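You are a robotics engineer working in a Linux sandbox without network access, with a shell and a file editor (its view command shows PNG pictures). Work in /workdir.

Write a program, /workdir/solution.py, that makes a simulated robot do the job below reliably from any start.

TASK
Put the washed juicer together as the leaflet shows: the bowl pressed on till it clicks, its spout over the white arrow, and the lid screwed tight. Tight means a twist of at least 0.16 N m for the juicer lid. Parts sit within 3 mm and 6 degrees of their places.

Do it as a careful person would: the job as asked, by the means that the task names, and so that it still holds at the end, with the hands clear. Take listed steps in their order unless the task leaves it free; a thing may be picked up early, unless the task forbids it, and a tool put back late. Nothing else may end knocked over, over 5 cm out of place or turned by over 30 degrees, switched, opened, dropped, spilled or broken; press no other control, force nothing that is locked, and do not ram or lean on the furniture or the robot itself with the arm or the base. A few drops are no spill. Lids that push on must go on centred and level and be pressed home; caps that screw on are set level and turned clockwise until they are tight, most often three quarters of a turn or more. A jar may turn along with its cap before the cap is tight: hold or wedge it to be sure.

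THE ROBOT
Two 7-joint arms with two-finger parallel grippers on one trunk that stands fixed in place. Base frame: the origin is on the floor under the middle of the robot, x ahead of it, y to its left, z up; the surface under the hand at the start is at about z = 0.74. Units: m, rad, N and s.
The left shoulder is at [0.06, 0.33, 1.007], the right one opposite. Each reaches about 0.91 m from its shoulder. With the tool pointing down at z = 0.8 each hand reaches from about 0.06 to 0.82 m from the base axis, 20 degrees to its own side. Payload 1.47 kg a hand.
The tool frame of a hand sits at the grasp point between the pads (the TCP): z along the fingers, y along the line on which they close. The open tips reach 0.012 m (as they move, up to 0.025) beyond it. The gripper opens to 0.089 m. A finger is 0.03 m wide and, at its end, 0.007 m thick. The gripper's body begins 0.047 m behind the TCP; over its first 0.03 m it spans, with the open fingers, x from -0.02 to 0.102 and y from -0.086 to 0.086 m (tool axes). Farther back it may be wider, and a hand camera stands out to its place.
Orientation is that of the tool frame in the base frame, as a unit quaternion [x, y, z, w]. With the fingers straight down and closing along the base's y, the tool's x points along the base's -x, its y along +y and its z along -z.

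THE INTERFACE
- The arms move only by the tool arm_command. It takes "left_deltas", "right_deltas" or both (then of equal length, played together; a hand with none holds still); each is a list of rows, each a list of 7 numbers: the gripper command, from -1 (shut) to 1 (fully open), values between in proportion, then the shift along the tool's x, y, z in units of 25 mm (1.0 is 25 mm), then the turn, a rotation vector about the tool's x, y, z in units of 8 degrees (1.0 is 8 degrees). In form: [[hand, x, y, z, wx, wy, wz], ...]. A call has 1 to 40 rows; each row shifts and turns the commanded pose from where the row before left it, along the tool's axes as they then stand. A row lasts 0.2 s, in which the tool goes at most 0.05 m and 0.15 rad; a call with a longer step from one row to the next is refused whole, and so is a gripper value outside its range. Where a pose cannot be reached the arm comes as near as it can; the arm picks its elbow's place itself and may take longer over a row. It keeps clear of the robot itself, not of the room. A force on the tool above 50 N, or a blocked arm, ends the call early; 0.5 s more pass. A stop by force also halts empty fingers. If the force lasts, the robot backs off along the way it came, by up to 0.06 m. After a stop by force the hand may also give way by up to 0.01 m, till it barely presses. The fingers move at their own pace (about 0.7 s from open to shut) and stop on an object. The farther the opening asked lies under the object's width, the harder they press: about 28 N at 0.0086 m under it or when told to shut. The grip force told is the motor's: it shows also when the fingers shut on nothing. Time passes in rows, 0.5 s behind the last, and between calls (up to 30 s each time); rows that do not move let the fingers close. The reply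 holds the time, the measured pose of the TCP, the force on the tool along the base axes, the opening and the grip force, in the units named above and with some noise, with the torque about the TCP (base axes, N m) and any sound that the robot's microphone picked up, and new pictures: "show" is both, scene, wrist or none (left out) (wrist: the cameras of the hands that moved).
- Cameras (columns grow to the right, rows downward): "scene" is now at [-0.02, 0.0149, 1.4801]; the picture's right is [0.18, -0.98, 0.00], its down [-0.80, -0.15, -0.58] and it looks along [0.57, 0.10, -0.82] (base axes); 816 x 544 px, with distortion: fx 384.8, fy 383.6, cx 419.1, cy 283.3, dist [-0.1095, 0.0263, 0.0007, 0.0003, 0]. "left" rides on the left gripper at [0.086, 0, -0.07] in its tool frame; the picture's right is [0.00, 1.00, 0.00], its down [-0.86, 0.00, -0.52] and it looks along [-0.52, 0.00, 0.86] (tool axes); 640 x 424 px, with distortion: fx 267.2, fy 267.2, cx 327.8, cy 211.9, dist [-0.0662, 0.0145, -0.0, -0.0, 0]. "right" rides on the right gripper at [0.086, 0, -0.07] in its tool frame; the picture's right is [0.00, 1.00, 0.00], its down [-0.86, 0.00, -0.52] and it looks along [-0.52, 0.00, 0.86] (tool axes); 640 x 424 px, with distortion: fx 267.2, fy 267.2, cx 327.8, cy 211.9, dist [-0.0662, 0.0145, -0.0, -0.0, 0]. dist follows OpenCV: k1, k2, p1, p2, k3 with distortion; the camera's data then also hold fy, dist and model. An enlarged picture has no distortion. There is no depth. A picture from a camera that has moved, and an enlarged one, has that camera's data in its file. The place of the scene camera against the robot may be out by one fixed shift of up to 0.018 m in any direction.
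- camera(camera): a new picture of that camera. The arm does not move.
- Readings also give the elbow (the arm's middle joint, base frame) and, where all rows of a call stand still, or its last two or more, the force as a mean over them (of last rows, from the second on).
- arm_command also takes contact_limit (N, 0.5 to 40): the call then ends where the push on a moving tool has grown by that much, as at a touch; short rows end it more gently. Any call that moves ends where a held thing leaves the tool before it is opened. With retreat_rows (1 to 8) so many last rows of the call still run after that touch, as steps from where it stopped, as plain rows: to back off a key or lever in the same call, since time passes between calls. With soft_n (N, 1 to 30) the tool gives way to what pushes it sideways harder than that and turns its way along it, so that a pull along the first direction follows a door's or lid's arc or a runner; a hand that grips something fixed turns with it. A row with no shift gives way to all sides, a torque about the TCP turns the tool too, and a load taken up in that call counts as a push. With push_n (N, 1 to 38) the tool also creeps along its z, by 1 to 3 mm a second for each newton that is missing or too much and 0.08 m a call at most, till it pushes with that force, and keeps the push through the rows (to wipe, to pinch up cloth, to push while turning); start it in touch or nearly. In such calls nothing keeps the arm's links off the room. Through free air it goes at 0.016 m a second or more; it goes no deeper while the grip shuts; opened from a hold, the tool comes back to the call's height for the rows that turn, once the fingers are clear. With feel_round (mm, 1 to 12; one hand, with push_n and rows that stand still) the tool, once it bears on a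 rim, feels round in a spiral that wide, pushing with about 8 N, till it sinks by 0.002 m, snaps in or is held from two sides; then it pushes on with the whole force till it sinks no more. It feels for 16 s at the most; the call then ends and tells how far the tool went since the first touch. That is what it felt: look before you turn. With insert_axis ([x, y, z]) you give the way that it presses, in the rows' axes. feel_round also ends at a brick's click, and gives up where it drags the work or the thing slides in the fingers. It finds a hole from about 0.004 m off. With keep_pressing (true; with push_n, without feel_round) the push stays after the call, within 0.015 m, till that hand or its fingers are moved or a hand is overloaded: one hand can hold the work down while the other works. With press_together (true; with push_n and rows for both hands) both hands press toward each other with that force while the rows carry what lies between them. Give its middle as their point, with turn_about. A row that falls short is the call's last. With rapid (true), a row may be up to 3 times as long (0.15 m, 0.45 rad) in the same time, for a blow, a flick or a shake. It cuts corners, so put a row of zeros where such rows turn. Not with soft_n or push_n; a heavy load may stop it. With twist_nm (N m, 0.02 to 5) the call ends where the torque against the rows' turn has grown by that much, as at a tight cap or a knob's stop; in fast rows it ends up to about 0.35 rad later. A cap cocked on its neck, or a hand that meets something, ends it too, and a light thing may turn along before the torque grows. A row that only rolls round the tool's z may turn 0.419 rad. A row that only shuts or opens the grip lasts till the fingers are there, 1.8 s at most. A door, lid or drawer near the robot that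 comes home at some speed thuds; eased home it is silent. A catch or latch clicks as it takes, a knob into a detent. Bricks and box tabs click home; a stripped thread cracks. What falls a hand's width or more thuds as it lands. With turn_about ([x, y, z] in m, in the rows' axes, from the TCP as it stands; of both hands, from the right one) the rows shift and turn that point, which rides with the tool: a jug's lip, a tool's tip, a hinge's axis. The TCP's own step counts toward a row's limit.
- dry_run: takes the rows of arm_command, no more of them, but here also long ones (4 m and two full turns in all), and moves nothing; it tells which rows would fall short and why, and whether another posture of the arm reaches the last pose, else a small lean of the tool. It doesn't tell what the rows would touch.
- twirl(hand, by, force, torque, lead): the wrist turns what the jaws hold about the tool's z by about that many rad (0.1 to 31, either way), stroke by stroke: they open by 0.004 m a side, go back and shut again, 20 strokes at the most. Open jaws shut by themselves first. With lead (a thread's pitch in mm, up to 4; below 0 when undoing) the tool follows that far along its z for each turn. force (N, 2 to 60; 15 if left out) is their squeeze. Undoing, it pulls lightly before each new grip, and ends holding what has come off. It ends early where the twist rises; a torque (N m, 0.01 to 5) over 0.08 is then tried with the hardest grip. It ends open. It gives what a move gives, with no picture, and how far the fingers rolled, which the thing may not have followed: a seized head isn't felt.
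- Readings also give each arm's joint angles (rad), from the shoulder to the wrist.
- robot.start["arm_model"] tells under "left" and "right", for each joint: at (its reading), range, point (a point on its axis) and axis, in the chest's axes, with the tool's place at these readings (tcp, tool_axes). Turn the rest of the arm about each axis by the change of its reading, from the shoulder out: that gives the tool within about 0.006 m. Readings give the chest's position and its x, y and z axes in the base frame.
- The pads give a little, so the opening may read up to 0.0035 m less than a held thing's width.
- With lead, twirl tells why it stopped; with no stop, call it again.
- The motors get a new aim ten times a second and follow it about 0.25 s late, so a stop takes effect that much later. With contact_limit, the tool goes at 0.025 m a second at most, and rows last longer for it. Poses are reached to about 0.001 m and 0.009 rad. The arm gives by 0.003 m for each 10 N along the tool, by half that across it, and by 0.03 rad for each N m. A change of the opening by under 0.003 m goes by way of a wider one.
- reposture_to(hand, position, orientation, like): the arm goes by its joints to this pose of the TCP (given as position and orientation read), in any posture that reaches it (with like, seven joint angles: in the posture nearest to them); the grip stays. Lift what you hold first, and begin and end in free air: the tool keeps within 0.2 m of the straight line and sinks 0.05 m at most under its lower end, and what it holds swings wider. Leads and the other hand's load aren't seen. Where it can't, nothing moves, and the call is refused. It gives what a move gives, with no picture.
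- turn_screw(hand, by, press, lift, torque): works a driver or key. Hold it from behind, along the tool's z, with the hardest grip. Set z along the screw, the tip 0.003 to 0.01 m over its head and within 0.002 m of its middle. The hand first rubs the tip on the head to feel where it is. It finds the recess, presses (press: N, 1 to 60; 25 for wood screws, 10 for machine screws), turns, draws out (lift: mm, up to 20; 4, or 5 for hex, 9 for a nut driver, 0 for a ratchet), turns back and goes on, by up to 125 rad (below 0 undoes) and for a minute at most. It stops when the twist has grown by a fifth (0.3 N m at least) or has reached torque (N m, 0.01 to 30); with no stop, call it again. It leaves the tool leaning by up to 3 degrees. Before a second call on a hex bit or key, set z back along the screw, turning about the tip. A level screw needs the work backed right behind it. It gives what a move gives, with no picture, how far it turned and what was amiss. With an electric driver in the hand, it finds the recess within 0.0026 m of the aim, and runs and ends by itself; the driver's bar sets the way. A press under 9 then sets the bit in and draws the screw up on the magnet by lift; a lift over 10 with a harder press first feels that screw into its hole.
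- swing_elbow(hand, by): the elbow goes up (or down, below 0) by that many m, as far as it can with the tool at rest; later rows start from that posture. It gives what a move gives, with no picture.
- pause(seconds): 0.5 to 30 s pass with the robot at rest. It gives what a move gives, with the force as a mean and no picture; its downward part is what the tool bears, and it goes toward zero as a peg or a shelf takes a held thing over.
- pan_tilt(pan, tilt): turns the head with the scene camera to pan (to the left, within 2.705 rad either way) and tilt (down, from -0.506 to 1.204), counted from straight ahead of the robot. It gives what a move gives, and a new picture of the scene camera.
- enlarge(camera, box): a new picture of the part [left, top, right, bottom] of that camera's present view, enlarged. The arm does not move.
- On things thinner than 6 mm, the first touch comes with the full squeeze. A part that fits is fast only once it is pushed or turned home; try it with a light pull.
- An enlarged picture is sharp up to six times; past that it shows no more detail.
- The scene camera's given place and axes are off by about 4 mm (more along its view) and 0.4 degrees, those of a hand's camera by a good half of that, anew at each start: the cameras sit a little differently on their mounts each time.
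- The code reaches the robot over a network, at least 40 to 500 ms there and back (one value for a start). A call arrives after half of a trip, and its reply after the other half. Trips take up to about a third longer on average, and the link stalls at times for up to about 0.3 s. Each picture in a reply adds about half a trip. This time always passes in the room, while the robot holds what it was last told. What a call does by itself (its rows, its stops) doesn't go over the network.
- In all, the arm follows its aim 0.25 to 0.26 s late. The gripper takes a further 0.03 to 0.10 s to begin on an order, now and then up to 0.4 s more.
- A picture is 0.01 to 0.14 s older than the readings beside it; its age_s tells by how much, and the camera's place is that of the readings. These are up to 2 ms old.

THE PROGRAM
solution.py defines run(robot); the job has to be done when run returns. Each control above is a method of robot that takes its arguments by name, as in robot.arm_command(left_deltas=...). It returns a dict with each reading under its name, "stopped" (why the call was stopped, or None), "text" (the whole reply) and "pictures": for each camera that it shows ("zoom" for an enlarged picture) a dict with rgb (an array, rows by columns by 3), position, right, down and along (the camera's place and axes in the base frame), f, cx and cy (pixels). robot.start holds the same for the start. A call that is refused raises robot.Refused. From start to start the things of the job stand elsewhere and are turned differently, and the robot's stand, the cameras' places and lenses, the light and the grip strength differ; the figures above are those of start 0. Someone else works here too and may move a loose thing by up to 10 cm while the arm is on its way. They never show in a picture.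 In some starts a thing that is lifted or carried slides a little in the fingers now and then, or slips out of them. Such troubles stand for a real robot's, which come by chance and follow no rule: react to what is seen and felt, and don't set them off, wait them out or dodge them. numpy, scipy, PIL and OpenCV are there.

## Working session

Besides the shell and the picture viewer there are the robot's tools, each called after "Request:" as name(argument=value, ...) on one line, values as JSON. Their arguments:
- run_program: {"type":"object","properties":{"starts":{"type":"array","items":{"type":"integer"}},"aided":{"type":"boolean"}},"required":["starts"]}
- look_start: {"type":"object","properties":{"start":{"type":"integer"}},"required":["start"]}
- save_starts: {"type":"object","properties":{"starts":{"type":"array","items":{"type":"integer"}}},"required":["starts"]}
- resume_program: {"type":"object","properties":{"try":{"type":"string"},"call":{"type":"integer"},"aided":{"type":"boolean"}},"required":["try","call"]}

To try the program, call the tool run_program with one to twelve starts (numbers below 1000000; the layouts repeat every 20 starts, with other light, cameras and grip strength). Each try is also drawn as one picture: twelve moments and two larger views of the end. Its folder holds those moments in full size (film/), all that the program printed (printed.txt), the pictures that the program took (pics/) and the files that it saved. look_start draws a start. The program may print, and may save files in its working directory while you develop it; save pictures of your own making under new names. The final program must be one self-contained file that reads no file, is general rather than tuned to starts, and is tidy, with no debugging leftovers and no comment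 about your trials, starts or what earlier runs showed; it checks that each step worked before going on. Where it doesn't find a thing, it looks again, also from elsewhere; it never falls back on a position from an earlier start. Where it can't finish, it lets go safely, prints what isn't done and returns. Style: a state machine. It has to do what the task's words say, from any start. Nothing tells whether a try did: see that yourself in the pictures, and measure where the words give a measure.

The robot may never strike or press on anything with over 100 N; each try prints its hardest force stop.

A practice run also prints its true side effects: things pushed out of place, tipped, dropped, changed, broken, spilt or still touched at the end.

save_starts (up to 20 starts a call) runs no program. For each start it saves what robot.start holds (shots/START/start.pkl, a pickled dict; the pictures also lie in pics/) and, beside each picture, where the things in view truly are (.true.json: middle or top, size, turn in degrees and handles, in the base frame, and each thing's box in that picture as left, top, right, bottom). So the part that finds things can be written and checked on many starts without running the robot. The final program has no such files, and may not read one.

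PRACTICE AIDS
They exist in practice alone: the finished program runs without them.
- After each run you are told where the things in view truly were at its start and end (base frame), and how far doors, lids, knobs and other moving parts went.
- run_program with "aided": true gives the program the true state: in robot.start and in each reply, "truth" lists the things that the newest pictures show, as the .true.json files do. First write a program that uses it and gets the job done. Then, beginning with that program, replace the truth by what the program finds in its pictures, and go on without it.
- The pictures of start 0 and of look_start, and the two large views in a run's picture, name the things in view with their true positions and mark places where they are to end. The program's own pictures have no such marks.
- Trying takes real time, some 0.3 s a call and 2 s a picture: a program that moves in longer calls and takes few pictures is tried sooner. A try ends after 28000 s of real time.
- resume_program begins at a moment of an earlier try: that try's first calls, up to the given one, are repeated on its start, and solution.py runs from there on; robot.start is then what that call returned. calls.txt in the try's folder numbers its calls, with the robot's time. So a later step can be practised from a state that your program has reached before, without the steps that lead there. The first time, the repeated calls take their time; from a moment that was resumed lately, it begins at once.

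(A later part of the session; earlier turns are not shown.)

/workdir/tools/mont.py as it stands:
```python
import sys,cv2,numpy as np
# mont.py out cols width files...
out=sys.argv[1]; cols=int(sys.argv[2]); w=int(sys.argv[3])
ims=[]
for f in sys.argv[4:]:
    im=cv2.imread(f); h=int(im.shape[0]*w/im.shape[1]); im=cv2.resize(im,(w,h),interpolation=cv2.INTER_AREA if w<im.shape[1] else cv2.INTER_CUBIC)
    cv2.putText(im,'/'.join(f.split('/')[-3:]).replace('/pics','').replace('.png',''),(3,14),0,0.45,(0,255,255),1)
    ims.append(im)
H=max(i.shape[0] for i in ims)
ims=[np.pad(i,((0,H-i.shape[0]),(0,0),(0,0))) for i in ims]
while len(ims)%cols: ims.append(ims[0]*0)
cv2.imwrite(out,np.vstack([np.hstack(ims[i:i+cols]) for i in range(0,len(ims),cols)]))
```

View /tmp/a.png

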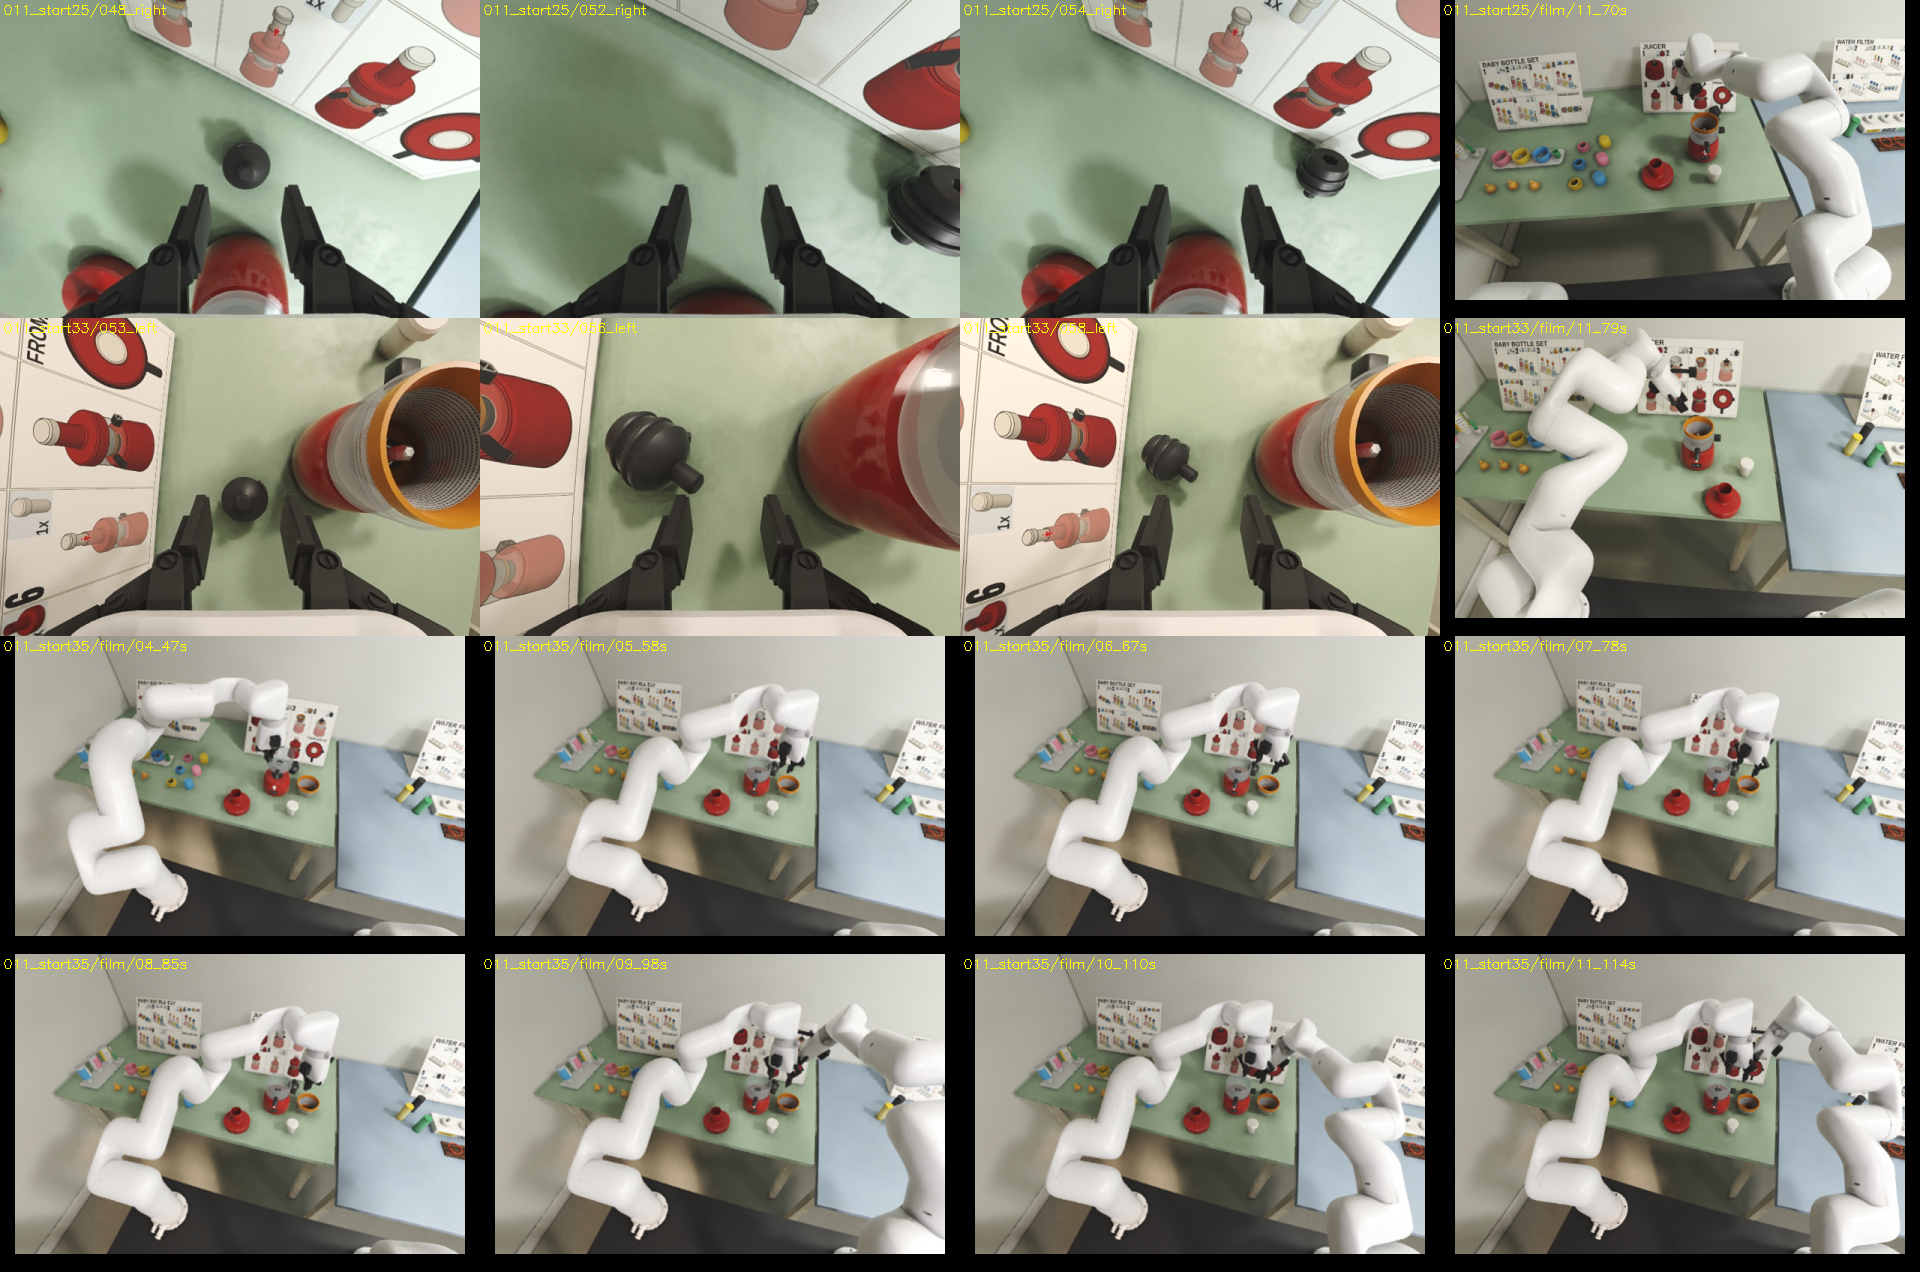

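```bash
cd /workdir; sed -n '17,32p' runs/011_start35/printed.txt | cut -c1-200 | grep -v "^chest\|^head\|^right_elbow"; grep -h "LOST" -A8 runs/011_start29/printed.txt | grep "now"; sed -n '24,50p' runs/011_start35/calls.txt | tr '\n' ';'; python3 tools/mont.py /tmp/a.png 4 480 $(ls runs/011_start35/pics/*.png | sed -n '5,8p') $(ls runs/011_start29/pics/*.png | sed -n '5,8p') $(ls runs/011_start20/pics/*.png | tail -2)  $(ls runs/011_start37/pics/*.png | tail -2)
```

```text
sieve plan 0.04 left 0 1 [ 0.589 -0.089  0.816] -0.34 -0.02 0.047
   err [0.0027 0.0583 0.125 ] [-0.006  0.001  0.416] q7 0.496
!! LOST sieve sieve lift [ 0.592 -0.032  0.942] t angles: [0.14, -0.93, -0.517, 2.248, -0.415, 1.735, -1.503]
left joints allow a turn about the tool's z of: [3.491, -2.443]
!! now {'name': 'juicer sieve', 'centre': [0.628, -0.065, 0.771], 'size': [0.098, 0.096, 0.063], 'yaw': 17.0, 'tilt': 0, 'foot_top_z': [0.74, 0.803]}
sieve plan 0.04 left 0 1 [ 0.589 -0.089  0.816] -0.34 -0.02 0.047
   err [0.0037 0.0535 0.1162] [-0.014 -0.001  0.365] q7 0.45
!! LOST sieve sieve lift [ 0.593 -0.036  0.933] t angles: [0.14, -0.93, -0.517, 2.248, -0.415, 1.735, -1.503]
left joints allow a turn about the tool's z of: [3.491, -2.618]
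!! now {'name': 'juicer bowl', 'centre': [0.727, 0.111, 0.772], 'size': [0.128, 0.149, 0.064], 'yaw': 71.0, 'tilt': 0, 'foot_top_z': [0.74, 0.804]}
24 44.3 s arm_command;25 44.6 s camera;26 45.7 s arm_command;27 46.6 s arm_command;28 50.1 s arm_command;29 50.3 s camera;30 51.6 s arm_command;31 52.8 s arm_command;32 53.0 s camera;33 56.1 s arm_command;34 56.3 s camera;35 57.4 s arm_command;36 58.4 s arm_command;37 58.6 s camera;38 60.1 s arm_command;39 61.1 s arm_command;40 63.8 s pause;41 64.1 s camera;42 65.8 s arm_command;43 66.7 s arm_command;44 67.0 s camera;45 68.1 s arm_command;46 68.3 s camera;47 69.4 s arm_command;48 70.4 s arm_command;49 70.6 s camera;50 72.1 s arm_command;
```

View /tmp/a.png

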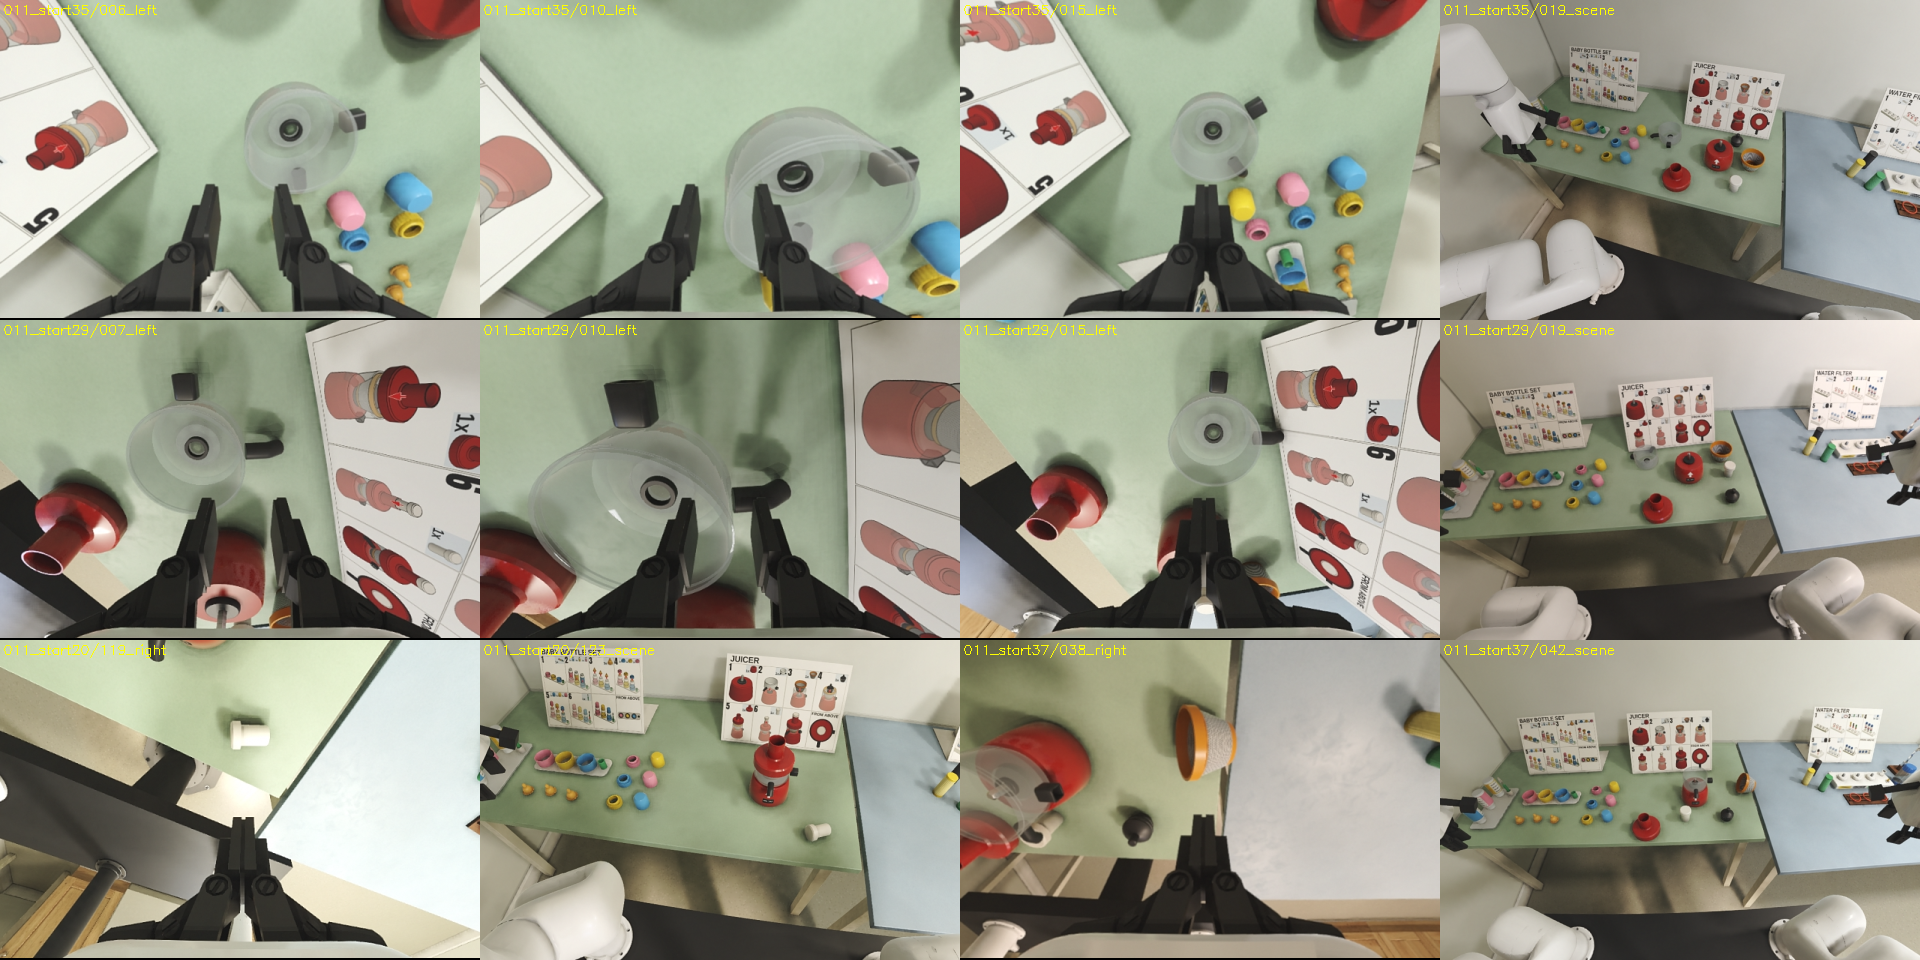

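```bash
cd /workdir; sed -n '8,22p' runs/011_start35/calls.txt | tr '\n' ';'; cat > solution.py <<'EOF'
def run(robot):
    print('\n'.join(l for l in robot.start['text'].split('\n') if not l.startswith(('chest','head'))))
    for i in range(3):
        r=robot.pause(seconds=0.5); print(r['left_position'],r['right_position'],r['left_joint angles'],r['right_joint angles'])
EOF
```

```text
8 15.2 s camera;9 16.8 s arm_command;10 18.6 s arm_command;11 21.3 s pause;12 21.6 s camera;13 23.3 s arm_command;14 28.4 s arm_command;15 28.7 s camera;16 34.0 s arm_command;17 34.2 s camera;18 35.7 s arm_command;19 36.8 s arm_command;20 37.0 s camera;21 38.9 s arm_command;22 40.8 s arm_command;
```

Request:
resume_program(try="011_start35", call=35)

```text
start 35: the program ran to its end; ended at 61 s after 3 calls; force stops 0; side effects: none; picture: runs/012_start35/film.png
truly, at the start (base frame, m): juicer sieve middle [0.628, -0.065, 0.771], turned 17.0 degrees; juicer auger middle [0.745, 0.012, 0.773], turned -56.0 degrees; juicer pusher middle [0.493, -0.013, 0.773], turned 2.0 degrees; juicer bowl middle [0.64, 0.336, 0.772], turned 174.0 degrees; juicer lid middle [0.473, 0.218, 0.782], turned -86.0 degrees; blue bottle hood middle [0.515, 0.465, 0.762], turned 90.0 degrees; juicer motor middle [0.62, 0.075, 0.802], turned -90.0 degrees; pink bottle hood middle [0.605, 0.465, 0.762], turned 90.0 degrees
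truly, at the end (base frame, m): juicer sieve middle [0.628, -0.065, 0.771], turned 17.0 degrees; juicer auger middle [0.745, 0.012, 0.773], turned -56.0 degrees; juicer pusher middle [0.493, -0.013, 0.773], turned 2.0 degrees; juicer bowl middle [0.599, 0.063, 0.857], turned -88.0 degrees; juicer lid middle [0.473, 0.218, 0.782], turned -86.0 degrees; juicer motor middle [0.62, 0.075, 0.802], turned -90.0 degrees; juicer leaflet middle [0.91, 0.076, 0.873], turned -89.0 degrees
time: 57.4
left_position: [0.5912, -0.0286, 0.9501]
left_orientation: [0.96, -0.281, -0.001, 0.001]
left_force: [-0.2, 0.1, -0.4]
left_wrist_torque: [-0.03, -0.02, -0.04]
left_grip_width: 0.0302
left_gripper_force: 0.0
left_joint angles: [3.063, -1.197, -1.555, 1.133, -1.234, 1.74, 0.515]
left_elbow: [0.3327, 0.2998, 1.116]
left hand out of reach, approached as far as the arm can: row 1 (row 1: joint 1 at its end (1 is at the shoulder); short by 0.017 m and 0.052 rad)
right_position: [0.2395, -0.5194, 1.1]
right_orientation: [0.814, 0.581, 0.001, 0.003]
right_force: [-1.2, 0.3, -0.1]
right_wrist_torque: [0.0, 0.03, -0.03]
right_grip_width: 0.0887
right_gripper_force: 0.2
right_joint angles: [0.14, -0.93, -0.517, 2.248, -0.415, 1.735, -1.503]
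right_elbow: [-0.1409, -0.3836, 1.2171]
left joints allow a turn about the tool's z of: [3.491, -2.443]
[0.5912, -0.0285, 0.9498] [0.2394, -0.5193, 1.1] [3.063, -1.197, -1.557, 1.133, -1.234, 1.74, 0.515] [0.14, -0.93, -0.517, 2.248, -0.415, 1.735, -1.503]
[0.5912, -0.0285, 0.9498] [0.2394, -0.5193, 1.1] [3.063, -1.197, -1.557, 1.133, -1.234, 1.74, 0.515] [0.14, -0.929, -0.517, 2.248, -0.415, 1.735, -1.503]
[0.5912, -0.0285, 0.9498] [0.2394, -0.5193, 1.1] [3.063, -1.197, -1.557, 1.133, -1.234, 1.74, 0.515] [0.14, -0.93, -0.517, 2.248, -0.415, 1.735, -1.503]
```

Request:
resume_program(try="011_start25", call=40)

```text
start 25: the program ran to its end; ended at 70 s after 3 calls; force stops 0; side effects: none; picture: runs/013_start25/film.png
truly, at the start (base frame, m): juicer sieve middle [0.657, -0.291, 0.771], turned -168.0 degrees; juicer auger middle [0.776, -0.072, 0.773], turned -39.0 degrees; juicer pusher middle [0.48, -0.142, 0.773], turned -170.0 degrees; juicer bowl middle [0.688, 0.098, 0.772], turned 174.0 degrees; juicer lid middle [0.511, 0.055, 0.782], turned 82.0 degrees; juicer motor middle [0.62, -0.125, 0.802], turned -90.0 degrees; blue bottle hood middle [0.515, 0.265, 0.762], turned 90.0 degrees; pink bottle hood middle [0.605, 0.265, 0.762], turned 90.0 degrees; yellow bottle collar middle [0.505, 0.355, 0.751], turned 90.0 degrees
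truly, at the end (base frame, m): juicer sieve middle [0.62, -0.125, 0.87], turned -150.0 degrees; juicer auger middle [0.81, -0.209, 0.765], turned 82.0 degrees; juicer pusher middle [0.48, -0.142, 0.773], turned -170.0 degrees; juicer bowl middle [0.599, -0.136, 0.857], turned -89.0 degrees; juicer lid middle [0.511, 0.055, 0.782], turned 82.0 degrees; juicer motor middle [0.62, -0.125, 0.802], turned -90.0 degrees; juicer leaflet middle [0.953, -0.106, 0.873], turned -95.0 degrees; yellow bottle hood middle [0.695, 0.265, 0.762], turned 90.0 degrees; pink bottle hood middle [0.605, 0.265, 0.762], turned 90.0 degrees; blue bottle hood middle [0.515, 0.265, 0.762], turned 90.0 degrees; pink bottle collar middle [0.685, 0.355, 0.751], turned 90.0 degrees
time: 65.9
left_position: [0.2401, 0.5197, 1.1]
left_orientation: [0.814, -0.581, 0.002, 0.0]
left_force: [-0.9, 1.1, 0.5]
left_wrist_torque: [0.02, 0.0, -0.01]
left_grip_width: 0.0889
left_gripper_force: 0.0
left_joint angles: [0.03, -0.874, -0.476, 2.25, -0.358, 1.7, -1.58]
left_elbow: [-0.1355, 0.3591, 1.2299]
right_position: [0.7766, -0.0768, 0.8298]
right_orientation: [0.967, 0.176, 0.184, -0.028]
right_force: [3.0, -2.9, 15.0]
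right_wrist_torque: [-0.4, -0.06, -0.01]
right_grip_width: 0.0471
right_gripper_force: 3.4
right_joint angles: [0.368, 0.929, -0.044, 1.182, 0.045, 0.66, -0.044]
right_elbow: [0.3074, -0.2359, 1.1403]
right joints allow a turn about the tool's z of: [3.491, -3.316]
[0.2404, 0.5198, 1.0999] [0.7699, -0.0746, 0.8118] [0.03, -0.874, -0.476, 2.25, -0.358, 1.7, -1.58] [0.361, 0.942, -0.028, 1.197, 0.054, 0.649, -0.054]
[0.2404, 0.5198, 1.0999] [0.7699, -0.0745, 0.8119] [0.03, -0.874, -0.476, 2.25, -0.358, 1.7, -1.58] [0.361, 0.942, -0.028, 1.197, 0.054, 0.649, -0.054]
[0.2404, 0.5198, 1.0999] [0.7699, -0.0745, 0.8119] [0.03, -0.874, -0.476, 2.25, -0.358, 1.7, -1.58] [0.361, 0.942, -0.028, 1.197, 0.054, 0.649, -0.054]
```

```bash
cd /workdir; ls; ls dev tools runs; cat dev/x1.py
```

```text
dev
pics
runs
shots
solution.py
start0
tools
dev:
e1.py
e2.py
e3.py
e4.py
e5.py
e6.py
lib0.py
x1.py

runs:
002_start4
003_start7
004_start17
005_start7
006_start7
007_start7
008_start7
009_start7
010_start1
011_start20
011_start22
011_start23
011_start25
011_start26
011_start29
011_start31
011_start33
011_start34
011_start35
011_start37
011_start39
012_start35
013_start25

tools:
mont.py
prof.py
import math, pickle
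import cv2
import numpy as np
from scipy.spatial.transform import Rotation

TABLE = 0.74
UP = np.array([0., 0., 1.])
SHOULDER = {'left': np.array([0.06, 0.33, 1.007]), 'right': np.array([0.06, -0.33, 1.007])}
DOWN = np.diag([-1., 1., -1.])
TIP = 0.024
def wrap(a): return (a + np.pi) % (2*np.pi) - np.pi
def turn(v): return Rotation.from_rotvec(v).as_matrix()
def rotvec(R): return Rotation.from_matrix(R).as_rotvec()
def rz(a):
    c, s = math.cos(a), math.sin(a); return np.array([[c, -s, 0], [s, c, 0], [0, 0, 1.]])
def pose(p=(0,0,0), R=np.eye(3)):
    T = np.eye(4); T[:3,:3] = R; T[:3,3] = p; return T
def moved(T, d):
    T = T.copy(); T[:3,3] += d; return T
def apply(T, P): return P @ T[:3,:3].T + T[:3,3]
def wrist(hand, T):
    z = T[:3,2]; A = T[:3,3] - 0.247*z; d = SHOULDER[hand] - A; d = d - (d@z)*z
    return A + 0.076*d/np.linalg.norm(d)
def spare(hand, T): return 0.6487 - np.linalg.norm(wrist(hand, T) - SHOULDER[hand])
def bearing(hand, T):
    d = T[:3,3] - 0.247*T[:3,2] - SHOULDER[hand]; return math.atan2(d[1], d[0])
def heading(T): return math.atan2(-T[0,1], T[1,1])
def roll(hand, T): return wrap(heading(T) - bearing(hand, T) - np.pi)

def hand_spheres(w):
    S = [(0.086,0,-0.07,0.028),(0.06,0,-0.105,0.018),(0,0,-0.15,0.045),(0,0,-0.19,0.05),(0,0,-0.24,0.055)]
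    for s in (-1,1):
        S += [(0,s*0.025,-0.075,0.03),(0,s*0.015,-0.11,0.04),(0,s*(0.05+w/4),-0.07,0.016),(0,s*(w/2+0.026),-0.045,0.018),(0,s*(w/2+0.014),-0.02,0.017)]
    for s in (-1,1):
        for x in (-0.009,0.009): S += [(x,s*(w/2+0.004),0.017,0.007),(x,s*(w/2+0.007),0,0.009)]
    return np.array(S)
def gap(P, r, cyl, wall):
    d = np.hypot(P[:,None,0]-cyl[:,0], P[:,None,1]-cyl[:,1]) - cyl[:,2]; h = P[:,None,2]-cyl[:,3]
    g = (np.hypot(np.maximum(d,0),np.maximum(h,0)) + np.minimum(np.maximum(d,h),0)).min(1)
    g = np.minimum(g, np.maximum((wall+0.4*(P[:,2]-TABLE)-P[:,0])*0.93, P[:,2]-1.01))
    return (g-r).min()
def clearance(hand,T,w,cyl,wall):
    S=hand_spheres(w); W=wrist(hand,T); arm=W+np.outer([0,0.12,0.24,0.36],SHOULDER[hand]+0.1*UP-W)
    return gap(np.vstack([apply(T,S[:,:3]),arm]),np.r_[S[:,3],[0.06]*4],cyl,wall)

PARTS = dict(
 bowl=dict(r=0.052,h=0.064,pinch=0.0505,zc=0.051,open=0.034,seat=0.085,over=0.125,leans=(0,10,20),w=0.005),
 sieve=dict(r=0.049,h=0.063,pinch=0.0455,zc=0.061,open=0.03,seat=0.098,over=0.149,leans=(0,8,15),w=0.007),
 auger=dict(r=0.029,h=0.066,pinch=0,zc=0.057,open=0.045,seat=0.104,over=0.161,leans=(0,10,20,30),w=0.016),
 lid=dict(r=0.058,h=0.085,pinch=0,zc=0.056,open=0.072,seat=0.145,over=0.170,leans=(0,),w=0.045),
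 pusher=dict(r=0.024,h=0.066,pinch=0,zc=0.057,open=0.074,seat=0.173,over=0.224,leans=(0,10,20,30),w=0.048))
def grip_pose(P,az,lean,side):
    R=rz(az)@turn([0,lean,0])@DOWN
    return pose(side*P['pinch']*rz(az)[:,1]+P['zc']*UP-(TIP-0.008)*R[:,2],R)
def plan(name,X,target,cyl,wall):
    P=PARTS[name]; best=None
    for hand in SHOULDER:
      for side in ((-1,1) if P['pinch'] else (0,)):
        for lean in sorted({s*l for l in P['leans'] for s in (-1,1)}):
            AZ=np.radians(np.arange(0,360,15)); G=[grip_pose(P,a,np.radians(lean),side) for a in AZ]
            def cost(T,lift,c):
                m=min(spare(hand,T),spare(hand,moved(T,lift*UP))); r=abs(roll(hand,T))
                if m<0.006 or r>2.7: return 1e3
                g=clearance(hand,T,P['open'],cyl,wall) if c else 1
                if g<0.004: return 1e3
                return 30*max(0,0.04-m)+60*max(0,0.03-g)+0.1*r+max(0,r-2.2)
            a=np.array([cost(X@g,0.03,True) for g in G])
            b=np.array([cost(target@g,P['over']-P['seat']+0.015,False) for g in G])
            if name=='bowl': i=j=np.argmin(a+b)
            else: i,j=np.argmin(a),np.argmin(b)
            c=a[i]+b[j]+0.02*abs(lean)
            if best is None or c<best[0]: best=(c,hand,X@G[i],target@G[j],lean,side)
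    return best
def pulled_in(hand,T):
    T=T.copy()
    for _ in range(20):
        m=spare(hand,T)
        if m>0.0055: break
        a=bearing(hand,T); T[:2,3]-=(0.006-m)*np.array([math.cos(a),math.sin(a)])
    return T
def route(hand,A,B,z):
    out=[]; z=max(z,min(A[2,3],B[2,3]))
    A1=moved(A,max(0,z-A[2,3])*UP); B1=moved(B,max(0,z-B[2,3])*UP)
    for U,V in ((A,A1),(A1,B1),(B1,B)):
        d=V[:3,3]-U[:3,3]; y0=heading(U)
        dy=roll(hand,V)+bearing(hand,V)-roll(hand,U)-bearing(hand,U)
        R0=rz(-y0)@U[:3,:3]; w=rotvec(rz(-heading(V))@V[:3,:3]@R0.T)
        n=int(math.ceil(max(np.linalg.norm(d)/0.03,(abs(dy)+np.linalg.norm(w))/0.14)-1e-6))
        for t in np.arange(1,n+1)/max(n,1): out.append(pulled_in(hand,pose(U[:3,3]+t*d,rz(y0+t*dy)@turn(t*w)@R0)))
    return out

class Bot:
    def __init__(s,robot):
        s.r=robot; s.last=robot.start; s.grip={'left':1.,'right':1.}; s.truth={}; s.note(robot.start)
    def note(s,r):
        for t in r.get('truth') or []:
            n=t['name'].replace('juicer ',''); o=s.truth.get(n)
            if o and n!=getattr(s,'held',None) and np.linalg.norm(np.subtract(o['centre'],t['centre']))>0.004: print('!! MOVED',n,o['centre'],o['yaw'],'->',t['centre'],t['yaw'],t['tilt'],'at',getattr(s,'phase',''),r.get('time'))
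            s.truth[n]=t
        if 'left_position' in r: s.last=r
        ex=[l for l in r['text'].split('\n') if l.startswith('heard')]
        if ex or (r['stopped'] and 'as much as was asked' not in r['stopped']): print('  ..',getattr(s,'phase',''),r.get('time'),ex,r['stopped'])
        return r
    def T(s,h): return pose(s.last[h+'_position'],Rotation.from_quat(s.last[h+'_orientation']).as_matrix())
    def follow(s,h,path,step=0.045,**kw):
        T=s.T(h); rows=[]
        for U in path:
            d=U[:3,3]-T[:3,3]; w=rotvec(T[:3,:3].T@U[:3,:3]); n=max(1,int(math.ceil(max(np.linalg.norm(d)/step,np.linalg.norm(w)/0.145))))
            for i in range(n): rows.append([s.grip[h],*((T[:3,:3]@turn(w*i/n)).T@d/n/0.025),*(w/n/math.radians(8))])
            T=U
        rows=[[float(v) for v in r] for r in rows]; r=s.last
        for i in range(0,len(rows),40):
            r=s.note(s.r.arm_command(**{h+'_deltas':rows[i:i+40]},**kw))
            if r['stopped']: break
        return r
    def rows(s,h,rows,**kw): return s.note(s.r.arm_command(**{h+'_deltas':[[s.grip[h],*map(float,r)] for r in rows]},**kw))
    def hand(s,h,w):
        s.grip[h]=float(np.clip(w/0.0445-1,-1,1)); return s.rows(h,[[0]*6])
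    def go(s,h,B,z): return s.follow(h,route(h,s.T(h),B,z))
    def cam(s,c): return s.note(s.r.camera(camera=c))
    def X(s,n):
        t=s.truth[n]; c=np.array(t['centre']); a=np.radians(t['yaw'])
        if n=='bowl': c=c+rz(a)@[-0.012,0.0225,0]
        return pose([c[0],c[1],c[2]-t['size'][2]/2],rz(a))

def run(robot):
    b=Bot(robot); b.held=None
    def park(h):
        s=1 if h=='left' else -1
        b.go(h,pose([0.24,s*0.52,1.1],rz(s*1.9)@DOWN),1.06)
    b.phase='park'; park('left'); park('right'); b.cam('scene')
    active=None; top=0.125
    for name,P in PARTS.items():
      for attempt in range(3):
        b.phase=name+' plan'; b.held=None
        if b.truth[name]['tilt']>10: print('TIPPED',b.truth[name]); return
        M=b.X('motor'); X=b.X(name)
        cyl=[[*M[:2,3],0.063,TABLE+top],[*apply(M,np.array([0,-0.085,0]))[:2],0.015,TABLE+(0.12 if name!='bowl' else 0)]]+[[*b.X(n)[:2,3],Q['r'],TABLE+Q['h']] for n,Q in PARTS.items() if n!=name and b.X(n)[2,3]<0.76]
        c,h,G,D,lean,side=plan(name,X,moved(M,P['seat']*UP),np.array(cyl),M[0,3]+0.2)
        print(name,'plan',round(c,2),h,lean,side,np.round(G[:3,3],3),round(roll(h,G),2),round(roll(h,D),2),round(spare(h,G),3))
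        if c>500: print('NO PLAN'); return
        if active and active!=h: park(active)
        active=h; b.grip[h]=P['open']/0.0445-1
        b.phase=name+' hover'; b.go(h,pulled_in(h,moved(G,0.09*UP)),TABLE+top+0.07); b.cam(h)
        if np.linalg.norm(b.X(name)[:2,3]-X[:2,3])>0.004: b.cam('scene'); continue
        b.phase=name+' down'; b.go(h,G,0); b.follow(h,[G]); b.cam(h)
        print('   err',np.round(b.T(h)[:3,3]-G[:3,3],4),np.round(rotvec(b.T(h)[:3,:3]@G[:3,:3].T),3),'q7',b.last[h+'_joint angles'][6])
        if np.linalg.norm(b.X(name)[:2,3]-X[:2,3])>0.004: b.go(h,pulled_in(h,moved(G,0.09*UP)),0); b.cam(h); continue
        b.phase=name+' shut'; b.hand(h,0); b.held=name
        H=np.linalg.inv(G)@X
        def inhand(tag):
            b.cam(h); Y=b.X(name); E=b.T(h)@H
            print('   ',tag,b.last['time'],'w',b.last[h+'_grip_width'],'g',b.last[h+'_gripper_force'],'off',np.round((Y[:3,3]-E[:3,3])*1000,1),'yaw',round(np.degrees(rotvec(Y[:3,:3]@E[:3,:3].T)[2])),'tilt',b.truth[name]['tilt'])
        def lost(r):
            if r['stopped'] or b.last[h+'_grip_width']<0.002:
                print('!! LOST',name,b.phase,np.round(b.T(h)[:3,3],3),r['text'][-300:]); b.note(robot.pause(seconds=2)); b.cam(h); b.hand(h,0.07); park(h); b.cam('scene'); print('!! now',b.truth[name]); return True
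        A=moved(D,(P['over']-P['seat']+0.015)*UP)
        b.phase=name+' lift'; r=b.go(h,pulled_in(h,moved(G,(A[2,3]-G[2,3])*UP)),0)
        if lost(r): continue
        inhand('lift')
        b.phase=name+' carry'; r=b.go(h,A,A[2,3])
        if lost(r): continue
        inhand('over')
        M=b.X('motor'); d=(M-b.X(name))[:3,3]*[1,1,0]
        T=moved(b.T(h),d); b.phase=name+' insert'
        b.follow(h,[T]); b.follow(h,[T])
        T[2,3]=D[2,3]-0.003
        r=b.follow(h,[T],step=0.005,contact_limit=6); b.cam(h)
        print('    in',np.round((b.X(name)-M)[:3,3]*1000,1),b.truth[name]['tilt'],b.truth[name]['yaw'],r[h+'_force'])
        if name=='auger' and b.X(name)[2,3]>TABLE+P['seat']+0.002:
            T=b.T(h); piv=T[:3,:3].T@(b.X(name)[:3,3]-T[:3,3]); ax=T[:3,:3].T@UP
            b.rows(h,[[0,0,0,*(ax*0.5)]]*8+[[0]*6]*4,push_n=5,turn_about=piv.tolist(),insert_axis=(-ax).tolist()); b.cam(h)
            print('    in',np.round((b.X(name)-M)[:3,3]*1000,1),b.truth[name]['tilt'],b.truth[name]['yaw'],b.last[h+'_force'])
        if name=='lid':
            b.phase='screw'
            for k in range(5):
                n=int((roll(h,b.T(h))+2.6)/0.14)
                r=b.rows(h,[[0,0,0,0,0,1]]*max(n,1),push_n=5,twist_nm=0.25); b.cam(h)
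                print('    screw',r[h+'_wrist_torque'],b.truth['lid']['yaw'],b.truth['lid']['foot_top_z'],r['stopped'])
                if r['stopped']: break
                b.hand(h,0.06); b.rows(h,[[0,0,0,0,0,-2.8]]*11); T=pose([*M[:2,3],D[2,3]],rz(heading(b.T(h)))@DOWN); b.follow(h,[T]); b.hand(h,0)
        b.phase=name+' release'; b.hand(h,P['w']+0.014); b.go(h,pulled_in(h,moved(b.T(h),0.06*UP)),0); b.cam(h); b.held=None
        print('    end',np.round((b.X(name)-b.X('motor'))[:3,3]*1000,1),b.truth[name]['tilt'],b.truth[name]['yaw'])
        top=P['seat']+P['h']; top=max(top,0.161) if name!='bowl' else top
        break
    park(active); b.cam('scene')
```

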